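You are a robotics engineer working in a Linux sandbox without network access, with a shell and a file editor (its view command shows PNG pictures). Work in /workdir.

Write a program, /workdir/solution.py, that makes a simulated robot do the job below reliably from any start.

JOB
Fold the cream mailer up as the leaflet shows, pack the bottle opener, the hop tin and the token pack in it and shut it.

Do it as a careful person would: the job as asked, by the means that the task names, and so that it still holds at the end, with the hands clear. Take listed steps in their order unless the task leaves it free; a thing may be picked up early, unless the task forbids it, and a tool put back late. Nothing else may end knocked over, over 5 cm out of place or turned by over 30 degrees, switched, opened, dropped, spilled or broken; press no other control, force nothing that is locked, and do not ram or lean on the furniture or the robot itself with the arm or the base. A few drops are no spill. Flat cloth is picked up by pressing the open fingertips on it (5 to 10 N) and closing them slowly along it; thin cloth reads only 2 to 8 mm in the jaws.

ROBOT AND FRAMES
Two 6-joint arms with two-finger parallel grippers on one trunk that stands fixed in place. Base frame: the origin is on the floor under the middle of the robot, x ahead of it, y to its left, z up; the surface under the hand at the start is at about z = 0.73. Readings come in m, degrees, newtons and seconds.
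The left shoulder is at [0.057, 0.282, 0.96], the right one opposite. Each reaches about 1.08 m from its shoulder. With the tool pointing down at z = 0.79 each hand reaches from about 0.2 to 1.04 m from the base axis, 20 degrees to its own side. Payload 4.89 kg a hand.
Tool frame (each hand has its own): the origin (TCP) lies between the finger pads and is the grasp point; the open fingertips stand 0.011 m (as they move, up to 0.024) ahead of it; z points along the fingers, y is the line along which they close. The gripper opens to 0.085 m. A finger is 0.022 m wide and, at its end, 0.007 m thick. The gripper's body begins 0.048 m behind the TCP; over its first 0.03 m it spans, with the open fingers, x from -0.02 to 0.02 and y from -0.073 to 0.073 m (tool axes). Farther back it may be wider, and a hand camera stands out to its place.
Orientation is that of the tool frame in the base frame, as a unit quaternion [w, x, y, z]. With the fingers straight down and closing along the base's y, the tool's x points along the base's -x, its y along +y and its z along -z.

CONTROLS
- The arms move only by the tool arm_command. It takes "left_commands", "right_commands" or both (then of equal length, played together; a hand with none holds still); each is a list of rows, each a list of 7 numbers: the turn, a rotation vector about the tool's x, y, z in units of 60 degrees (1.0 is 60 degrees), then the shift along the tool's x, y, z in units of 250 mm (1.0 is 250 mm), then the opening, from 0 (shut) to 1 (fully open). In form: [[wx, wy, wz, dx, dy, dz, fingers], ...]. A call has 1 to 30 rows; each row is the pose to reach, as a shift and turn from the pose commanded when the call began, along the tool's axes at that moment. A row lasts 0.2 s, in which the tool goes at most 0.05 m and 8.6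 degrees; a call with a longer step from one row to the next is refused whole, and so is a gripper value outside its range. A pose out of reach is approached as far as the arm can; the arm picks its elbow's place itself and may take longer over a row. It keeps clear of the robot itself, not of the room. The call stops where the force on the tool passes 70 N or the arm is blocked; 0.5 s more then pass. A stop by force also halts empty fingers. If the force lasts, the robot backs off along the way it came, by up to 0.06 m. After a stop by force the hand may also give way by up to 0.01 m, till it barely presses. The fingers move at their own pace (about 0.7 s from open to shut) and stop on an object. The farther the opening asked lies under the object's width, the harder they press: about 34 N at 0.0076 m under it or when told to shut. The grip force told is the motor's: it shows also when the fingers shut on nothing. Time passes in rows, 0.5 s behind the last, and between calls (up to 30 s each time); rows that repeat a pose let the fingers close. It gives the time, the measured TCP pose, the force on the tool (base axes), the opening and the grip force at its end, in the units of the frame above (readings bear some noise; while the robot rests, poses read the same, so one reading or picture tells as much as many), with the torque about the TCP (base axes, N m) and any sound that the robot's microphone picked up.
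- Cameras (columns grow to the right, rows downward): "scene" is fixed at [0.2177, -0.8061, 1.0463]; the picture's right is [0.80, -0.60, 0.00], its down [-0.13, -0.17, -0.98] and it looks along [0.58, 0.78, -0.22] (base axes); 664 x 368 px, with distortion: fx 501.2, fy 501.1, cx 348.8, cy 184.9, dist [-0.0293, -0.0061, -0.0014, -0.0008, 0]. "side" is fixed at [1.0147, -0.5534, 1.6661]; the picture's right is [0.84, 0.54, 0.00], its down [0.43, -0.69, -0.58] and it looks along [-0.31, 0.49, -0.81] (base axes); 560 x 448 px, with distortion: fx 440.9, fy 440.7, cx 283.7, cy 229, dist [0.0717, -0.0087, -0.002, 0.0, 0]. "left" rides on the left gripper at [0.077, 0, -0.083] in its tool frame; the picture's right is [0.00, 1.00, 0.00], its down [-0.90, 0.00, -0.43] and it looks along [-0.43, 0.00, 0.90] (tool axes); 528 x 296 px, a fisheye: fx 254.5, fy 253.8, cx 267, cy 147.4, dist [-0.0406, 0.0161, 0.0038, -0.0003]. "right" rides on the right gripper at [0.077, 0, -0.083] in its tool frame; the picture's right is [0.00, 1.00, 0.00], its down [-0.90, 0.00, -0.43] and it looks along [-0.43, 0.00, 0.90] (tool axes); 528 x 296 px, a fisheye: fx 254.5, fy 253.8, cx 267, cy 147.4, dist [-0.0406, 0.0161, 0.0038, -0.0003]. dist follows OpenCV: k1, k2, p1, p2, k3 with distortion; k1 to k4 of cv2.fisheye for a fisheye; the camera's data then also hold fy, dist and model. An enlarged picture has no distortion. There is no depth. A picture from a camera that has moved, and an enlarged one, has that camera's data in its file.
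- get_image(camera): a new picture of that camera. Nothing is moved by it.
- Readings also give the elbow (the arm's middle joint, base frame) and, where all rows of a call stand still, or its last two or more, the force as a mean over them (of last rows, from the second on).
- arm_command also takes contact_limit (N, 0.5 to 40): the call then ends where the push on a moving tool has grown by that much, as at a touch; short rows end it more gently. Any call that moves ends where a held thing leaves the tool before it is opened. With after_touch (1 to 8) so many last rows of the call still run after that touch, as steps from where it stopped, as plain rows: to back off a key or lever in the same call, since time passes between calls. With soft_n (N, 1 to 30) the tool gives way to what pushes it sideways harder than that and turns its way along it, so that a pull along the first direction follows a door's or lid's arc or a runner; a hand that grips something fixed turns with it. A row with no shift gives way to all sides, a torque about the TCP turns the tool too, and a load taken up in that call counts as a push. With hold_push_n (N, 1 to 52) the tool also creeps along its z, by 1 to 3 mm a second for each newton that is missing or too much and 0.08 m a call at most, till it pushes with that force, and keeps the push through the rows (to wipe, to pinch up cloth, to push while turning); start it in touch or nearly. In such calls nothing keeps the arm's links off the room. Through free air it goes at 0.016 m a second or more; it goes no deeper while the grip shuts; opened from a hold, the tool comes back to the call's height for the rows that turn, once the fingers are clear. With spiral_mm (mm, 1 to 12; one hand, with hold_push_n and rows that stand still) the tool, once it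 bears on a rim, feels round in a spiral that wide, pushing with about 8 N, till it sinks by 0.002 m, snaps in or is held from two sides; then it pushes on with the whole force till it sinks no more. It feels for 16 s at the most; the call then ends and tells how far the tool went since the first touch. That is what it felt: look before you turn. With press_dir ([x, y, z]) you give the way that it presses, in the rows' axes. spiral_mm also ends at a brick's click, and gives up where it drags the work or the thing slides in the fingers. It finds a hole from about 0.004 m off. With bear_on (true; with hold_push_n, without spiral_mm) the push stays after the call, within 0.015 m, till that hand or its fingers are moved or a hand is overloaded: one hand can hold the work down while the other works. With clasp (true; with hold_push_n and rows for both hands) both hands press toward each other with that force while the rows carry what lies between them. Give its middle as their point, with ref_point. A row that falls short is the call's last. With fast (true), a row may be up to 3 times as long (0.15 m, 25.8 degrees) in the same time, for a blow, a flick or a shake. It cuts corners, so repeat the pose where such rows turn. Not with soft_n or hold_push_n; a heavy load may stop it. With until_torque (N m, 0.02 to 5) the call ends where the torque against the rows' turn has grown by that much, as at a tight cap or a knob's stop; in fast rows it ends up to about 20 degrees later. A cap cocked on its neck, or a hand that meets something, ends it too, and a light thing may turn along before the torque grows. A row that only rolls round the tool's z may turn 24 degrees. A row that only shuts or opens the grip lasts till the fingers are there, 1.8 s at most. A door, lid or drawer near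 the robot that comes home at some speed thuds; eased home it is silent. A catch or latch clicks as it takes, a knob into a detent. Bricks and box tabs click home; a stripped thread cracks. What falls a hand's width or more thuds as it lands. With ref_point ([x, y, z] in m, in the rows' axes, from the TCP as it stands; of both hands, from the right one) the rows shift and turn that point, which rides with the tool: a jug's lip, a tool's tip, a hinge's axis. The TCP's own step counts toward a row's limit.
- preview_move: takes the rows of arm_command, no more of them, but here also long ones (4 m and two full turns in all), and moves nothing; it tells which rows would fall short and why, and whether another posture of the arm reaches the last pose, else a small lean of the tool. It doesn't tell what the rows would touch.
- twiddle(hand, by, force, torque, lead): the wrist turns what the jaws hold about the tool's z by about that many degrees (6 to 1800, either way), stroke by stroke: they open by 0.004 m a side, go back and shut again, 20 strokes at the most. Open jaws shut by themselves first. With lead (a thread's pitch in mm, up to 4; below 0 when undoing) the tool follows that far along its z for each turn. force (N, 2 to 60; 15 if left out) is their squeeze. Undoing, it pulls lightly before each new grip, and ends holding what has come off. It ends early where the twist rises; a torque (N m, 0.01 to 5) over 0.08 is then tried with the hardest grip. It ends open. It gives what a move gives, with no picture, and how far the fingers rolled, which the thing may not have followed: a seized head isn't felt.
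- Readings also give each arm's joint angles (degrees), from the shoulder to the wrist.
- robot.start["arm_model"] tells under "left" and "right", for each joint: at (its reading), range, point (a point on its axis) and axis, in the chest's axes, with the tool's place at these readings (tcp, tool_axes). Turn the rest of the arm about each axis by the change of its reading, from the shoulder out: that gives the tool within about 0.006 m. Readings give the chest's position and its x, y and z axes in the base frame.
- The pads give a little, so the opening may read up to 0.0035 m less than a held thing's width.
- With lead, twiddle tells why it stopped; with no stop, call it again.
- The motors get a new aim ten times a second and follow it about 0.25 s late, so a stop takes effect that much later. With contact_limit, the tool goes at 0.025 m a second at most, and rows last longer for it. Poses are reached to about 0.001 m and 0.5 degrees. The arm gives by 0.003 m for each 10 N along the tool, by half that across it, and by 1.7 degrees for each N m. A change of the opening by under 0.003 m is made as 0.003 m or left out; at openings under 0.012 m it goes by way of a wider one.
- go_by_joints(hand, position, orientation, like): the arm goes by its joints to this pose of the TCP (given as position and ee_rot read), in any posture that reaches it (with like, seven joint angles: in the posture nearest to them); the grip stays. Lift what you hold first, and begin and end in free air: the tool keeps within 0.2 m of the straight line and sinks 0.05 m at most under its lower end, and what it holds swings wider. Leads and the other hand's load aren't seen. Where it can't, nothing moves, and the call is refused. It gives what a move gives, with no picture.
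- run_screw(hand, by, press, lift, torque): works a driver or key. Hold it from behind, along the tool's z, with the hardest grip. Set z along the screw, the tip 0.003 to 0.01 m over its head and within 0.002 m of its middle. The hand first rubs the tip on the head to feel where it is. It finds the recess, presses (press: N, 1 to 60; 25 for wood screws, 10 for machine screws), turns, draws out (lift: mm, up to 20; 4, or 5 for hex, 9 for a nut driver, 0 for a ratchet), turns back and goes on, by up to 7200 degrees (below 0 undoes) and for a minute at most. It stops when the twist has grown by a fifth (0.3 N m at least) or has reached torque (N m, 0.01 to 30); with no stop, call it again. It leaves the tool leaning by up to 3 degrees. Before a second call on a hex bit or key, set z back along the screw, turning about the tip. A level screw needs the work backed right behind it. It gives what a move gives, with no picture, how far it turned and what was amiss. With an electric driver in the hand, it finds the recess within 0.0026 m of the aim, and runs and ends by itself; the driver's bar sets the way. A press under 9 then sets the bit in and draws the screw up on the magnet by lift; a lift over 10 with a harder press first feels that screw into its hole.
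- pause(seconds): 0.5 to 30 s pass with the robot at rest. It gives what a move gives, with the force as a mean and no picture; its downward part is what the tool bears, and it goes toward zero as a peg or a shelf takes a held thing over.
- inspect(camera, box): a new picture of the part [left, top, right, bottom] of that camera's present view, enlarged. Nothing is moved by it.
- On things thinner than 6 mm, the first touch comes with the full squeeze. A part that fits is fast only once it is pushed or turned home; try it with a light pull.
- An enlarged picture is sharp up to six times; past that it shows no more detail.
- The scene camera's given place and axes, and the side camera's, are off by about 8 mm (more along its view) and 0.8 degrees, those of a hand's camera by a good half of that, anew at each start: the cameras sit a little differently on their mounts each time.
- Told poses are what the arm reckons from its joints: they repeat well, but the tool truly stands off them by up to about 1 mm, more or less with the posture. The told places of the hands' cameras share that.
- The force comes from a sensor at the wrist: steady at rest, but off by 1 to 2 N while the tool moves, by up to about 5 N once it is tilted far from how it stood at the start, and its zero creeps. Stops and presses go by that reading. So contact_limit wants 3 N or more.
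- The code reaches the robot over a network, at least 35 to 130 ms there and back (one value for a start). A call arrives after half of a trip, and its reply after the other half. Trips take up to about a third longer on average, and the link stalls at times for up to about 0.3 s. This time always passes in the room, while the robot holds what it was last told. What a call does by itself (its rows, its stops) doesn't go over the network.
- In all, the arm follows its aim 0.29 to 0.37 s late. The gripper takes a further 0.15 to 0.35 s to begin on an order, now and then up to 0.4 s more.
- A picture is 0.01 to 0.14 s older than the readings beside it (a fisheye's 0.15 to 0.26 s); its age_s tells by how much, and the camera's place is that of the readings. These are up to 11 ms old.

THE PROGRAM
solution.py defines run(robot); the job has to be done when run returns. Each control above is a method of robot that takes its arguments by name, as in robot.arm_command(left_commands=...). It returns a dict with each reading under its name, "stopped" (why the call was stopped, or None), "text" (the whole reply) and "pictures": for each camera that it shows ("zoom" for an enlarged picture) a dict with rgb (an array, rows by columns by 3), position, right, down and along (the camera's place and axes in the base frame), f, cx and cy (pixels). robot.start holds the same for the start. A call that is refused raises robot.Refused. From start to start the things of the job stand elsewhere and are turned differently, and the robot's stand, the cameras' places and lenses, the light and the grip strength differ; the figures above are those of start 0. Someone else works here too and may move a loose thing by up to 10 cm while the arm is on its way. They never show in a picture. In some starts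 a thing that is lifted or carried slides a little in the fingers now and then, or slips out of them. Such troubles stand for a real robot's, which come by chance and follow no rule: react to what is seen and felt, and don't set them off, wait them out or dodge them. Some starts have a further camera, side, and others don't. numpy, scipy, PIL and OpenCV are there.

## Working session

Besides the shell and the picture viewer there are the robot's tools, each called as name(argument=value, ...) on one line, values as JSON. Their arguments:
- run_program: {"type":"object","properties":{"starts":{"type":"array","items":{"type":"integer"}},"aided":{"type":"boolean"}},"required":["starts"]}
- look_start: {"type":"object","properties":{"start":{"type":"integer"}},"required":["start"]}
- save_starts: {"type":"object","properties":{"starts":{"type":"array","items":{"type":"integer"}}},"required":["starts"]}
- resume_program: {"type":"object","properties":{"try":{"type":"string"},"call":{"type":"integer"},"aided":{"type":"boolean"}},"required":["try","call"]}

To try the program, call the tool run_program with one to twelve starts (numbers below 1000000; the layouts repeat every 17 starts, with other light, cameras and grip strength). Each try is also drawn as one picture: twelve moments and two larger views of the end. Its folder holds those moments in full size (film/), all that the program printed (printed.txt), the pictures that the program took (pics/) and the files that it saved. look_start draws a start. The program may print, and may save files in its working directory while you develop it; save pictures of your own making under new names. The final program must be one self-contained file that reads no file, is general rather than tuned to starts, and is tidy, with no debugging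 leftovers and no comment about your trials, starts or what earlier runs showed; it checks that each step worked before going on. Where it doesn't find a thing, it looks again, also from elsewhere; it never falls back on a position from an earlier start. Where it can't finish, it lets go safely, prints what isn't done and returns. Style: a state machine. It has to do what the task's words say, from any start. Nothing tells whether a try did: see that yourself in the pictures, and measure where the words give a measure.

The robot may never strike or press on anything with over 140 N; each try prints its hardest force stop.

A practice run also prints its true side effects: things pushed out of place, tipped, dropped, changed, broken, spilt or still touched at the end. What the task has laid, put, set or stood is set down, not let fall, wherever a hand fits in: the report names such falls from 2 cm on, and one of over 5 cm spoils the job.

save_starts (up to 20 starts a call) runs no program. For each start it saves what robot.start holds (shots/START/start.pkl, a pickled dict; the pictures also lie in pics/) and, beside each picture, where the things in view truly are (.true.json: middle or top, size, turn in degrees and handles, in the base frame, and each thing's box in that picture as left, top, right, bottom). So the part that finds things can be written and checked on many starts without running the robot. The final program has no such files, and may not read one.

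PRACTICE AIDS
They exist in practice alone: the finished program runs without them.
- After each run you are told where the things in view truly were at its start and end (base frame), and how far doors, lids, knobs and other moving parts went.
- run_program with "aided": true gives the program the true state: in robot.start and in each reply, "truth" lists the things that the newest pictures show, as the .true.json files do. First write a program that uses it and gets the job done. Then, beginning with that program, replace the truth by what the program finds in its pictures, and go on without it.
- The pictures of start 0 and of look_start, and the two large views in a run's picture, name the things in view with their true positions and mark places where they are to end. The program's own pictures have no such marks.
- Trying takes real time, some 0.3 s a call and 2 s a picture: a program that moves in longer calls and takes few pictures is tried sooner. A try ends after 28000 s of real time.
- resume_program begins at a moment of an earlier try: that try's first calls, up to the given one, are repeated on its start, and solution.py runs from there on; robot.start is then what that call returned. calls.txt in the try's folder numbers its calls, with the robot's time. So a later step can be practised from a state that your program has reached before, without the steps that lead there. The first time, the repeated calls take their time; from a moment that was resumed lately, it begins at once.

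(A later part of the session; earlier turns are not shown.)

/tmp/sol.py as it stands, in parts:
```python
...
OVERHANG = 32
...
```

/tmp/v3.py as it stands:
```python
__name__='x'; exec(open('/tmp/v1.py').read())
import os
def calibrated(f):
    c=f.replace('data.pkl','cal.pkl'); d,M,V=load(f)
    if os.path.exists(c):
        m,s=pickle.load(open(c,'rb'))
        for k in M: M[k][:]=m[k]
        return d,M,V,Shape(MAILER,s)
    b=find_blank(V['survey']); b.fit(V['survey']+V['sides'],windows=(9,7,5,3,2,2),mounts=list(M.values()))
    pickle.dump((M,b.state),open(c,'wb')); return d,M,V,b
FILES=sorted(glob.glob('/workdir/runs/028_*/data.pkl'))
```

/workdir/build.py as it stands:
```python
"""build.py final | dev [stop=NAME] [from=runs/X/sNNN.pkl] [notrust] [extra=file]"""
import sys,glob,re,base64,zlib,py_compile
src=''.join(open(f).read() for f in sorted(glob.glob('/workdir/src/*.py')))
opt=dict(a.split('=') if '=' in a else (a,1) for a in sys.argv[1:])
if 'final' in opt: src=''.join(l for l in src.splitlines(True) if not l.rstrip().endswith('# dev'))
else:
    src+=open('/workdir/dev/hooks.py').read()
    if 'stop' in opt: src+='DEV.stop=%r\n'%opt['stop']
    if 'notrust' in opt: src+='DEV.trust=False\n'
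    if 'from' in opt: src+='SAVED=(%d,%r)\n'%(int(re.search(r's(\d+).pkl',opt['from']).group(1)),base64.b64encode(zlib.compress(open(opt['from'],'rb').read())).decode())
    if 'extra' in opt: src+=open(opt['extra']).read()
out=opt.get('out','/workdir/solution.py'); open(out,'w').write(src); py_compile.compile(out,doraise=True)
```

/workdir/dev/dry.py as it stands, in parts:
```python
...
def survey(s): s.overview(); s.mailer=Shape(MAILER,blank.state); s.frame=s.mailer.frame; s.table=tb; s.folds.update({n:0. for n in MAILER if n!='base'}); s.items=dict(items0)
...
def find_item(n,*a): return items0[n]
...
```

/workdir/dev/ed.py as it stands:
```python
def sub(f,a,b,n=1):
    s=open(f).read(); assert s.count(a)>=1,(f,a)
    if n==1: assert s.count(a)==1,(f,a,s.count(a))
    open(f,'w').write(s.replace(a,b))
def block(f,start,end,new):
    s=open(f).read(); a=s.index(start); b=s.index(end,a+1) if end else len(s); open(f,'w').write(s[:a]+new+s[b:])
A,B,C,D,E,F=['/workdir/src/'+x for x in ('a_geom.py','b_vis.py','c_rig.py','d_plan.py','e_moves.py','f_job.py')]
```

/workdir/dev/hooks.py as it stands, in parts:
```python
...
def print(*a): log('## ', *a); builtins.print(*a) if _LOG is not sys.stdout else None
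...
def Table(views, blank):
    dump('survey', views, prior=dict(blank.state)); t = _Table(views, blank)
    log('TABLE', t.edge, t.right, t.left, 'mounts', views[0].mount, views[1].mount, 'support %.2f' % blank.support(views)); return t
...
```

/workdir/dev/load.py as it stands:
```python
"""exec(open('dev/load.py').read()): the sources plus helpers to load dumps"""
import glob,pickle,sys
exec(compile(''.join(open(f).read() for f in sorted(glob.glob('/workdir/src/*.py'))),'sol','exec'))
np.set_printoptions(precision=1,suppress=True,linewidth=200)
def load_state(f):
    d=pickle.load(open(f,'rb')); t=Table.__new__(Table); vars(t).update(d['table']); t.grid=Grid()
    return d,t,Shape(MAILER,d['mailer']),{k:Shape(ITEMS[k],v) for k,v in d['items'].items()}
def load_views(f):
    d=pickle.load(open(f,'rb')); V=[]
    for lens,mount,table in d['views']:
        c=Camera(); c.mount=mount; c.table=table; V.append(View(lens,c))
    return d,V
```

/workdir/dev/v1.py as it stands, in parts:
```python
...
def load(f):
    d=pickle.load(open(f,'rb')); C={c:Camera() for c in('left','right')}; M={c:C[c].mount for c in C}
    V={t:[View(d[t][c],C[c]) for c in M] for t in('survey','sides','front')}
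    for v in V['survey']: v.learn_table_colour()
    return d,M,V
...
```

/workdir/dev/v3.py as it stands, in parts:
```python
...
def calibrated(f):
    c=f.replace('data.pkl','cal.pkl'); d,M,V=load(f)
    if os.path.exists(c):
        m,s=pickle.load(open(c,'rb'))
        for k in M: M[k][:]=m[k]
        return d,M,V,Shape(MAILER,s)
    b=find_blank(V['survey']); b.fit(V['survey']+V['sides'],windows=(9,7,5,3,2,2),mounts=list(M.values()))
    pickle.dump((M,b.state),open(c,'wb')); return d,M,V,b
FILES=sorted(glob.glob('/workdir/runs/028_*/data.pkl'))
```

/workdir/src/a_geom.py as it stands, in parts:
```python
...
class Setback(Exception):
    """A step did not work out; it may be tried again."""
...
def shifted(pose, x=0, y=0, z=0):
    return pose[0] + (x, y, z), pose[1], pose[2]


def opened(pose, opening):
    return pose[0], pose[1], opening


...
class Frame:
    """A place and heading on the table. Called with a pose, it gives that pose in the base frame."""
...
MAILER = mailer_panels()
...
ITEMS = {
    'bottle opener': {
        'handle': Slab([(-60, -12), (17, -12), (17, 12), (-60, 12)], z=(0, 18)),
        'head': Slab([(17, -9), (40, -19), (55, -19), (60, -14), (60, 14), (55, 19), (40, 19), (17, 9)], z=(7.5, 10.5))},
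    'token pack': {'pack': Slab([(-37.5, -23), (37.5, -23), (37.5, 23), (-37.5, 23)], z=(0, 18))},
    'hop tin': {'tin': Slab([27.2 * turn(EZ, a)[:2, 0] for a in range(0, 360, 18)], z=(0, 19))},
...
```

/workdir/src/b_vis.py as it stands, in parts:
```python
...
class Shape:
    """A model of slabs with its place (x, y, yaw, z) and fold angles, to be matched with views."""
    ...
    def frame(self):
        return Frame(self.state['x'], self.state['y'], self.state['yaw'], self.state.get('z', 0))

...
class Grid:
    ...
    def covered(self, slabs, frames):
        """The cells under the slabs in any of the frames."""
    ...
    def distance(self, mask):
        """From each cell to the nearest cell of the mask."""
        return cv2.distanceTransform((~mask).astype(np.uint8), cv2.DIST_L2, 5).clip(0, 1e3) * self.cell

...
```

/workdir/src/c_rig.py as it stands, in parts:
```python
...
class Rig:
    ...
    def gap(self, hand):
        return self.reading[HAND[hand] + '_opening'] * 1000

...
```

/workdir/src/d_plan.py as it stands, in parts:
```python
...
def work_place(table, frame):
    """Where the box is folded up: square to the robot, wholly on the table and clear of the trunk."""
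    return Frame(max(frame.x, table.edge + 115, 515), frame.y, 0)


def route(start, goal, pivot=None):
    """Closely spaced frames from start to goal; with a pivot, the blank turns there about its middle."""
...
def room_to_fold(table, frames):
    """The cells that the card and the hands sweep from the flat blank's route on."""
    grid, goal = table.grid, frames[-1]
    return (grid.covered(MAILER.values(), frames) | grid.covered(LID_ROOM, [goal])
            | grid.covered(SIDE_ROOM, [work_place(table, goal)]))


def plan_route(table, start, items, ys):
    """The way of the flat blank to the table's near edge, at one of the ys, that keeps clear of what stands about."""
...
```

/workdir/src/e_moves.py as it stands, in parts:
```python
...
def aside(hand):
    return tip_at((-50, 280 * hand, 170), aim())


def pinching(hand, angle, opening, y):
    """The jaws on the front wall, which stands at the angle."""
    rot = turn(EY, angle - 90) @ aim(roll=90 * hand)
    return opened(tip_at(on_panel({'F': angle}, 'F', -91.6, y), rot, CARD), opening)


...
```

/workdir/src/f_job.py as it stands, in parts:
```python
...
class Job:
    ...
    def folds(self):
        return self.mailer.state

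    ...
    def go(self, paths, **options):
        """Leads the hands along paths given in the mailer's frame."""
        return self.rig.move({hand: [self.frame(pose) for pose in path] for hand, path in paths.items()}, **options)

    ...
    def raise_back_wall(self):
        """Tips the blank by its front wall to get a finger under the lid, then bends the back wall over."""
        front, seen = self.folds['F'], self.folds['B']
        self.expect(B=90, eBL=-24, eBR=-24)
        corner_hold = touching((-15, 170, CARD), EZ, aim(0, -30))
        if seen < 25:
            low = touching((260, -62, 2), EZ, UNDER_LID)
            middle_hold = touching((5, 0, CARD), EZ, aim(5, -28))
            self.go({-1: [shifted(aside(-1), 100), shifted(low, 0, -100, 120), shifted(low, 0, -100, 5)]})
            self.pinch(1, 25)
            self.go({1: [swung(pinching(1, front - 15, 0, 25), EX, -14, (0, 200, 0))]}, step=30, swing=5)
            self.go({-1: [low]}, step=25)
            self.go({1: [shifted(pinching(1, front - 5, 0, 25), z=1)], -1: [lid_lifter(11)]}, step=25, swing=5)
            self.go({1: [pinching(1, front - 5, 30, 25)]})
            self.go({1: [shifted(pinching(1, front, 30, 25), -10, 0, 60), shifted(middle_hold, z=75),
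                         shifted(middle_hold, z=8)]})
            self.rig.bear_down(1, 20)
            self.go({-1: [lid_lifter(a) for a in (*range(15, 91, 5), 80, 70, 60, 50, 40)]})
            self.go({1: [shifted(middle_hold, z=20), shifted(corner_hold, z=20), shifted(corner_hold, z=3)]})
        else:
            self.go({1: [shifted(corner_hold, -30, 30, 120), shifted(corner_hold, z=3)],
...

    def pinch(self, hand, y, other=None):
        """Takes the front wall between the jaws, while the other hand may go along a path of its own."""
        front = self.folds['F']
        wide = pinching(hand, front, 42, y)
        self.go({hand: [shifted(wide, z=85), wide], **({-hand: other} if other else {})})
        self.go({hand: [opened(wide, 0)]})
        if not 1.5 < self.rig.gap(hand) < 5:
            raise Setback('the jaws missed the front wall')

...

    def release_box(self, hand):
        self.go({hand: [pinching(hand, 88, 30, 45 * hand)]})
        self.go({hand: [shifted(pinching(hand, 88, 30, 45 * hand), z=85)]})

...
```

```bash
cd /workdir; cat dev/v3.py; cat > dev/p1.py <<'EOF'
import sys
exec(open('/workdir/dev/v3.py').read())
out=[]
for idx in (3,5):
    d,M,V,blank=calibrated(FILES[idx]); views0=V['survey']+V['sides']; tb=Table(views0,blank)
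    items0={n:find_item(n,views0,tb.grid,tb.top&~tb.obstacles) for n in ITEMS}
    g=tb.grid
    near=g.distance(tb.obstacles)<25
    for y in np.arange(tb.right+360,tb.left-360,30):
        goal=Frame(tb.edge+124.5-OVERHANG,y,0); r=[]
        for inset in (200,225):
            fr=route(blank.frame,goal,np.array([tb.edge+inset,y])); sw=room_to_fold(tb,fr[1:]); r.append(((sw&near).sum(),len(fr)))
        print(idx,y,r)
    fr=plan_route(tb,blank.frame,items0.values(),np.arange(tb.right+360,tb.left-360,15))
    im=np.zeros((*g.x.shape,3),np.uint8); im[tb.top]=(90,70,50); im[room_to_fold(tb,fr)]+=np.uint8((0,60,0)); im[g.covered(MAILER.values(),[blank.frame])]=(220,220,200); im[tb.obstacles]=(255,0,0)
    for it in items0.values(): im[g.covered(it.model.values(),[it.frame])]=(0,100,255)
    out.append(cv2.resize(im[::-1,::-1],None,fx=2.5,fy=2.5,interpolation=0))
cv2.imwrite('/tmp/p.png',np.vstack(out)[...,::-1])
EOF
python3 dev/p1.py
```

```text
__name__='x'; exec(open('/workdir/dev/v1.py').read())
import os
def calibrated(f):
    c=f.replace('data.pkl','cal.pkl'); d,M,V=load(f)
    if os.path.exists(c):
        m,s=pickle.load(open(c,'rb'))
        for k in M: M[k][:]=m[k]
        return d,M,V,Shape(MAILER,s)
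    b=find_blank(V['survey']); b.fit(V['survey']+V['sides'],windows=(9,7,5,3,2,2),mounts=list(M.values()))
    pickle.dump((M,b.state),open(c,'wb')); return d,M,V,b
FILES=sorted(glob.glob('/workdir/runs/028_*/data.pkl'))Traceback (most recent call last):
  File "/workdir/dev/p1.py", line 10, in <module>
    goal=Frame(tb.edge+124.5-OVERHANG,y,0); r=[]
                             ^^^^^^^^
NameError: name 'OVERHANG' is not defined
```

View /tmp/p.png

```text
The path /tmp/p.png does not exist. Please provide a valid path.
```

```bash
cd /workdir; sed -i "2a exec(compile(''.join(open(f).read() for f in sorted(glob.glob('/workdir/src/*.py'))),'sol','exec'))" dev/p1.py; python3 dev/p1.py
```

```text
3 -175.0 [(np.int64(427), 45), (np.int64(563), 46)]
3 -145.0 [(np.int64(391), 43), (np.int64(526), 44)]
3 -115.0 [(np.int64(343), 42), (np.int64(467), 43)]
3 -85.0 [(np.int64(300), 41), (np.int64(394), 42)]
3 -55.0 [(np.int64(265), 40), (np.int64(331), 41)]
3 -25.0 [(np.int64(241), 39), (np.int64(281), 40)]
3 5.0 [(np.int64(232), 37), (np.int64(245), 38)]
3 35.0 [(np.int64(195), 36), (np.int64(195), 37)]
3 65.0 [(np.int64(135), 35), (np.int64(135), 36)]
3 95.0 [(np.int64(75), 34), (np.int64(75), 35)]
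3 125.0 [(np.int64(24), 33), (np.int64(33), 35)]
3 155.0 [(np.int64(0), 33), (np.int64(37), 35)]
3 185.0 [(np.int64(0), 33), (np.int64(74), 35)]
3 215.0 [(np.int64(3), 33), (np.int64(122), 35)]
3 245.0 [(np.int64(18), 33), (np.int64(173), 35)]
3 275.0 [(np.int64(34), 34), (np.int64(223), 35)]
3 305.0 [(np.int64(53), 36), (np.int64(268), 37)]
5 -120.0 [(np.int64(397), 38), (np.int64(517), 39)]
5 -90.0 [(np.int64(368), 37), (np.int64(476), 38)]
5 -60.0 [(np.int64(331), 36), (np.int64(431), 37)]
5 -30.0 [(np.int64(292), 34), (np.int64(377), 35)]
5 0.0 [(np.int64(258), 33), (np.int64(319), 34)]
5 30.0 [(np.int64(235), 32), (np.int64(272), 33)]
5 60.0 [(np.int64(227), 31), (np.int64(241), 32)]
5 90.0 [(np.int64(227), 30), (np.int64(227), 31)]
5 120.0 [(np.int64(220), 28), (np.int64(220), 29)]
5 150.0 [(np.int64(183), 27), (np.int64(183), 28)]
5 180.0 [(np.int64(118), 26), (np.int64(118), 27)]
5 210.0 [(np.int64(29), 25), (np.int64(34), 26)]
5 240.0 [(np.int64(0), 25), (np.int64(20), 26)]
5 270.0 [(np.int64(0), 27), (np.int64(40), 28)]
5 300.0 [(np.int64(0), 28), (np.int64(55), 29)]
5 330.0 [(np.int64(0), 29), (np.int64(68), 30)]
```

View /tmp/p.png

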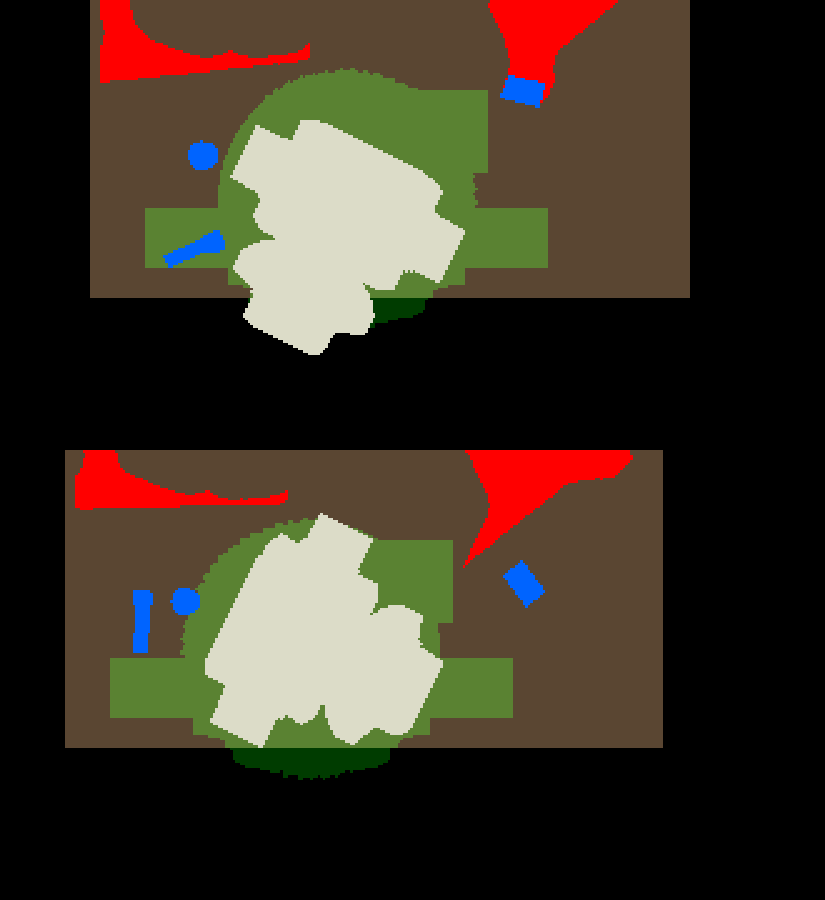

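```bash
cd /workdir; ls shots/2/pics shots/4/pics; python3 - <<'EOF'
import json,glob
for s in (2,4):
    T={}
    for f in glob.glob(f'/workdir/shots/{s}/pics/*.true.json'):
        for t in json.load(open(f))['things']: T[t['name']]=t
    for n,t in T.items():
        if 'cream mailer ' not in n: print(s,n,{k:v for k,v in t.items() if k in('centre','size','yaw','top')})
EOF
python3 - <<'EOF'
import pickle,glob,cv2,numpy as np
F=sorted(glob.glob('/workdir/runs/028_*/data.pkl'))
exec(open('/workdir/dev/v3.py').read())
rows=[]
for idx in (3,5):
    d,M,V,b=calibrated(FILES[idx]); rows.append(np.hstack([v.lens['rgb'] for v in V['survey'][2:4]]))
cv2.imwrite('/tmp/p.png',np.vstack(rows)[...,::-1])
EOF
```

```text
shots/2/pics:
000_left.json
000_left.png
000_left.true.json
000_right.json
000_right.png
000_right.true.json
000_scene.json
000_scene.png
000_scene.true.json
000_side.json
000_side.png
000_side.true.json

shots/4/pics:
000_left.json
000_left.png
000_left.true.json
000_right.json
000_right.png
000_right.true.json
000_scene.json
000_scene.png
000_scene.true.json
000_side.json
000_side.png
000_side.true.json
2 cream mailer {'centre': [0.74, 0.153, 0.731], 'size': [0.206, 0.123, 0.003], 'yaw': 64.0}
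2 bottle opener {'centre': [0.649, 0.463, 0.739], 'size': [0.12, 0.038, 0.018], 'yaw': -67.0}
2 hop tin {'centre': [0.837, 0.443, 0.739], 'size': [0.054, 0.054, 0.019], 'yaw': -170.0}
2 token pack {'centre': [0.97, -0.198, 0.739], 'size': [0.075, 0.046, 0.018], 'yaw': -109.0}
4 cream mailer {'centre': [0.79, 0.267, 0.731], 'size': [0.206, 0.123, 0.003], 'yaw': 152.0}
4 bottle opener {'centre': [0.807, 0.57, 0.739], 'size': [0.12, 0.038, 0.018], 'yaw': -4.0}
4 hop tin {'centre': [0.845, 0.477, 0.739], 'size': [0.054, 0.054, 0.019], 'yaw': 173.0}
4 token pack {'centre': [0.887, -0.203, 0.739], 'size': [0.075, 0.046, 0.018], 'yaw': 37.0}Traceback (most recent call last):
  File "<stdin>", line 6, in <module>
    return _nx.concatenate(arrs, 1, dtype=dtype, casting=casting)
           ~~~~~~~~~~~~~~~^^^^^^^^^^^^^^^^^^^^^^^^^^^^^^^^^^^^^^^
ValueError: need at least one array to concatenate
```

View /tmp/p.png

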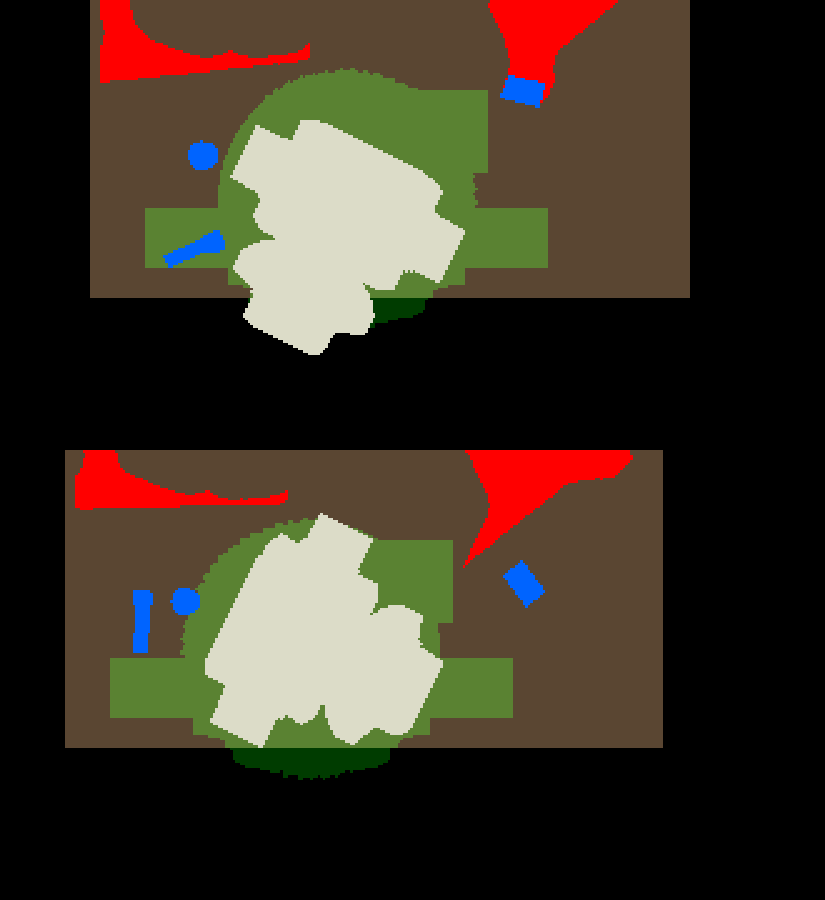

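```bash
cd /workdir; ls -d runs/029*; cat > dev/p2.py <<'EOF'
exec(open('/workdir/dev/load.py').read())
out=[];rows=[]
for st in (172,174):
    f=sorted(glob.glob(f'/workdir/runs/029_start{st}/v*survey.pkl'))[0]
    d,V=load_views(f); blank=Shape(MAILER,d['prior']); tb=Table(V,blank); g=tb.grid
    items0={n:find_item(n,V,tb.grid,tb.top&~tb.obstacles) for n in ITEMS}; items0={k:v for k,v in items0.items() if v}
    fr=plan_route(tb,blank.frame,items0.values(),np.arange(tb.right+360,tb.left-360,15)); print(st,fr[-1].x,fr[-1].y,list(items0))
    im=np.zeros((*g.x.shape,3),np.uint8); im[tb.top]=(90,70,50); im[room_to_fold(tb,fr)]+=np.uint8((0,60,0)); im[g.covered(MAILER.values(),[blank.frame])]=(220,220,200); im[tb.obstacles]=(255,0,0)
    for it in items0.values(): im[g.covered(it.model.values(),[it.frame])]=(0,100,255)
    out.append(cv2.resize(im[::-1,::-1],(528,296),interpolation=0))
    rows.append(np.vstack([v.lens['rgb'] for v in V[2:4]]+[out[-1]]))
cv2.imwrite('/tmp/p.png',np.hstack(rows)[...,::-1])
EOF
python3 dev/p2.py
```

```text
runs/029_start170
runs/029_start172
runs/029_start174
runs/029_start179
runs/029_start180
runs/029_start183
runs/029_start185
runs/029_start186
172 636.5 -20.0 ['bottle opener', 'token pack', 'hop tin']
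174 636.5 0.0 ['bottle opener', 'token pack', 'hop tin']
```

View /tmp/p.png

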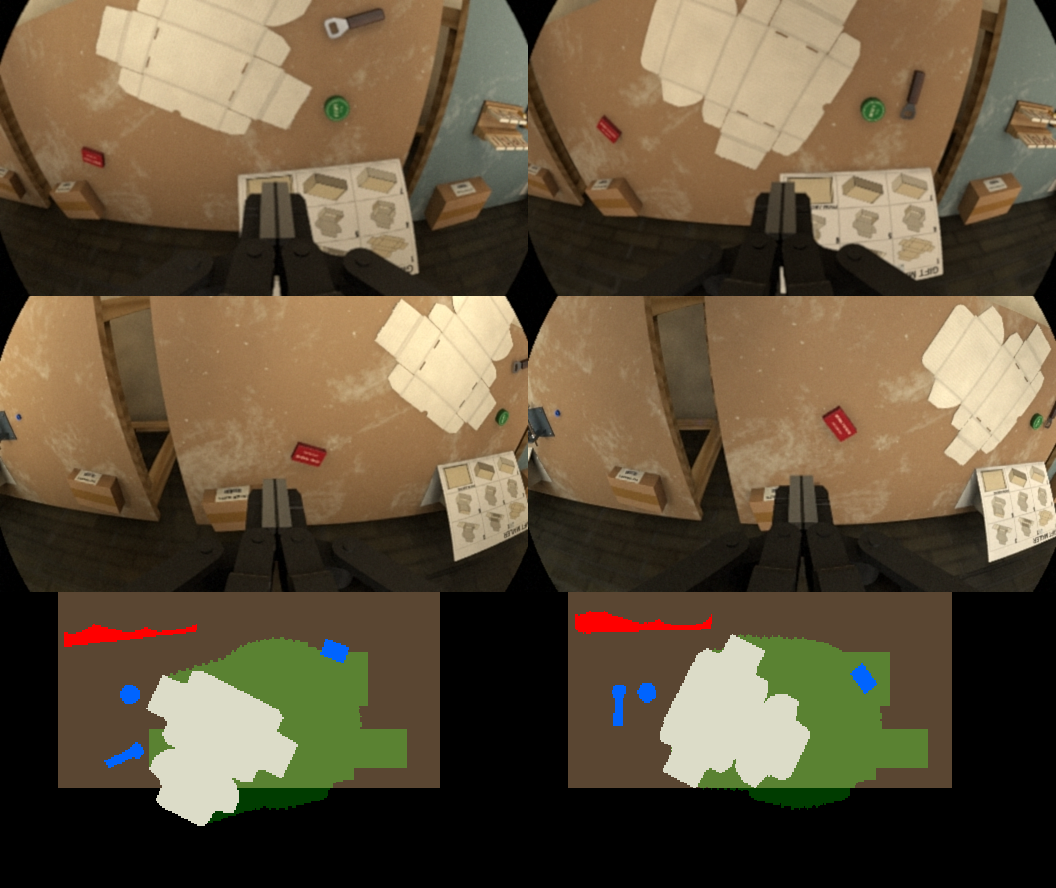

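```bash
cd /workdir; python3 - <<'EOF'
exec(open('/workdir/dev/ed.py').read())
block('/workdir/dev/dry.py',"exec(open('/workdir/dev/v3.py')","from scipy.spatial","""exec(open('/workdir/dev/load.py').read())
d,views0=load_views(sorted(glob.glob('/workdir/runs/*_start%s/v*survey.pkl'%sys.argv[1]))[-1]); blank=Shape(MAILER,d['prior']); tb=Table(views0,blank)
items0={n:find_item(n,views0,tb.grid,tb.top&~tb.obstacles) for n in ITEMS}
""")
EOF
for i in 172 174; do (python3 dev/dry.py $i > /tmp/dry$i.txt 2>&1 &) ; done; sleep 30; for i in 172 174; do echo "--- $i"; cat /tmp/dry$i.txt | cut -c1-600; done
```

```text
--- 172
0 survey (); 6 clear_away ('token pack',); 21 align_blank (); 41 align_blank (); 59 raise_front_wall (); 86 raise_back_wall (); 140 fold_ears (-1,); 173 fold_ears (1,); 205 roll_side_wall (1,); 242 roll_side_wall (-1,); 275 pack ('bottle opener',); 297 push_home ('bottle opener',); 306 pack ('token pack',); 324 push_home ('token pack',); 332 pack ('hop tin',); 350 crease_flap (); 373 crease_wing (1,); 398 crease_wing (-1,); 423 shut_lid (); 459 None (); The mailer is folded, packed and shut.
raise_back_wall 1209 rNOIK=0
raise_back_wall 1212 rspare=9
raise_back_wall 1213 rspare=7 rNOIK=0
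raise_back_wall 1218 rspare=11

GOAL 636.5 -20.0 table 550.0 -530.0 670.0 blank {'x': 740, 'y': 154, 'yaw': 153} end 665.0 -20.0 {'bottle opener': (649, 461), 'token pack': (885, -380), 'hop tin': (836, 443)}
--- 174
0 survey (); 7 clear_away ('token pack',); 22 align_blank (); 38 align_blank (); 57 raise_front_wall (); 83 raise_back_wall (); 137 fold_ears (-1,); 170 fold_ears (1,); 202 roll_side_wall (1,); 239 roll_side_wall (-1,); 272 pack ('bottle opener',); 294 push_home ('bottle opener',); 303 pack ('token pack',); 321 push_home ('token pack',); 329 pack ('hop tin',); 347 crease_flap (); 370 crease_wing (1,); 395 crease_wing (-1,); 421 shut_lid (); 456 None (); The mailer is folded, packed and shut.
raise_back_wall 1209 rNOIK=0
raise_back_wall 1212 rspare=6 rNOIK=0
raise_back_wall 1213 rspare=4 rNOIK=0
raise_back_wall 1218 rspare=8

GOAL 636.5 0.0 table 550.0 -480.0 725.0 blank {'x': 787, 'y': 267, 'yaw': 242} end 665.0 0.0 {'bottle opener': (804, 566), 'token pack': (885, -360), 'hop tin': (844, 476)}
```

```bash
cd /workdir; python3 - <<'EOF'
exec(open('/workdir/dev/ed.py').read())
sub(F,"""            self.go({-1: [shifted(aside(-1), 100), shifted(low, 0, -100, 120), shifted(low, 0, -100, 5)]})
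            self.pinch(1, 25)
""","""            self.pinch(1, 25)
            self.slide_box(1, min(self.frame.x, max(595, self.table.edge + 45)), pinching(1, front, 0, 25))
            self.go({-1: [shifted(aside(-1), 100), shifted(low, 0, -100, 120), shifted(low, 0, -100, 5)]})
""")
block(F,"    def pinch(self","    def release_box",'''    def pinch(self, hand, y):
        """Takes the front wall between the jaws, while the other hand goes to wait beside the box."""
        wide = pinching(hand, self.folds['F'], 42, y)
        self.go({hand: [shifted(wide, z=85), wide], -hand: [aside(-hand)]})
        self.go({hand: [opened(wide, 0)]})
        if not 1.5 < self.rig.gap(hand) < 5:
            raise Setback('the jaws missed the front wall')

    def slide_box(self, hand, x, grip):
        """Squares the pinched box to the robot, that far from it."""
        self.frame = Frame(x, self.frame.y, 0)
        self.folds.update(x=x, yaw=0.0)
        self.go({hand: [grip]}, step=15, swing=4)

    def hold_box(self, hand):
        """Holds the box by its front wall at its work place."""
        self.pinch(hand, 45 * hand)
        self.slide_box(hand, work_place(self.table, self.frame).x, pinching(hand, 88, 0, 45 * hand))

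''')
EOF
for i in 172 179; do (python3 dev/dry.py $i > /tmp/dry$i.txt 2>&1 &) ; done; sleep 25; for i in 172 179; do echo "--- $i"; tail -n +2 /tmp/dry$i.txt | cut -c1-600; done; python3 build.py dev notrust
```

```text
--- 172

GOAL 636.5 -20.0 table 550.0 -530.0 670.0 blank {'x': 740, 'y': 154, 'yaw': 153} end 665.0 -20.0 {'bottle opener': (649, 461), 'token pack': (885, -380), 'hop tin': (836, 443)}
--- 179
raise_front_wall 1192 rbody=158
raise_front_wall 1194 rbody=163
raise_front_wall 1195 rbody=182

GOAL 436.5 -15.0 table 350.0 -585.0 620.0 blank {'x': 646, 'y': -55, 'yaw': 93} end 515 -15.0 {'bottle opener': (512, 426), 'token pack': (660, -375), 'hop tin': (667, 355)}
```

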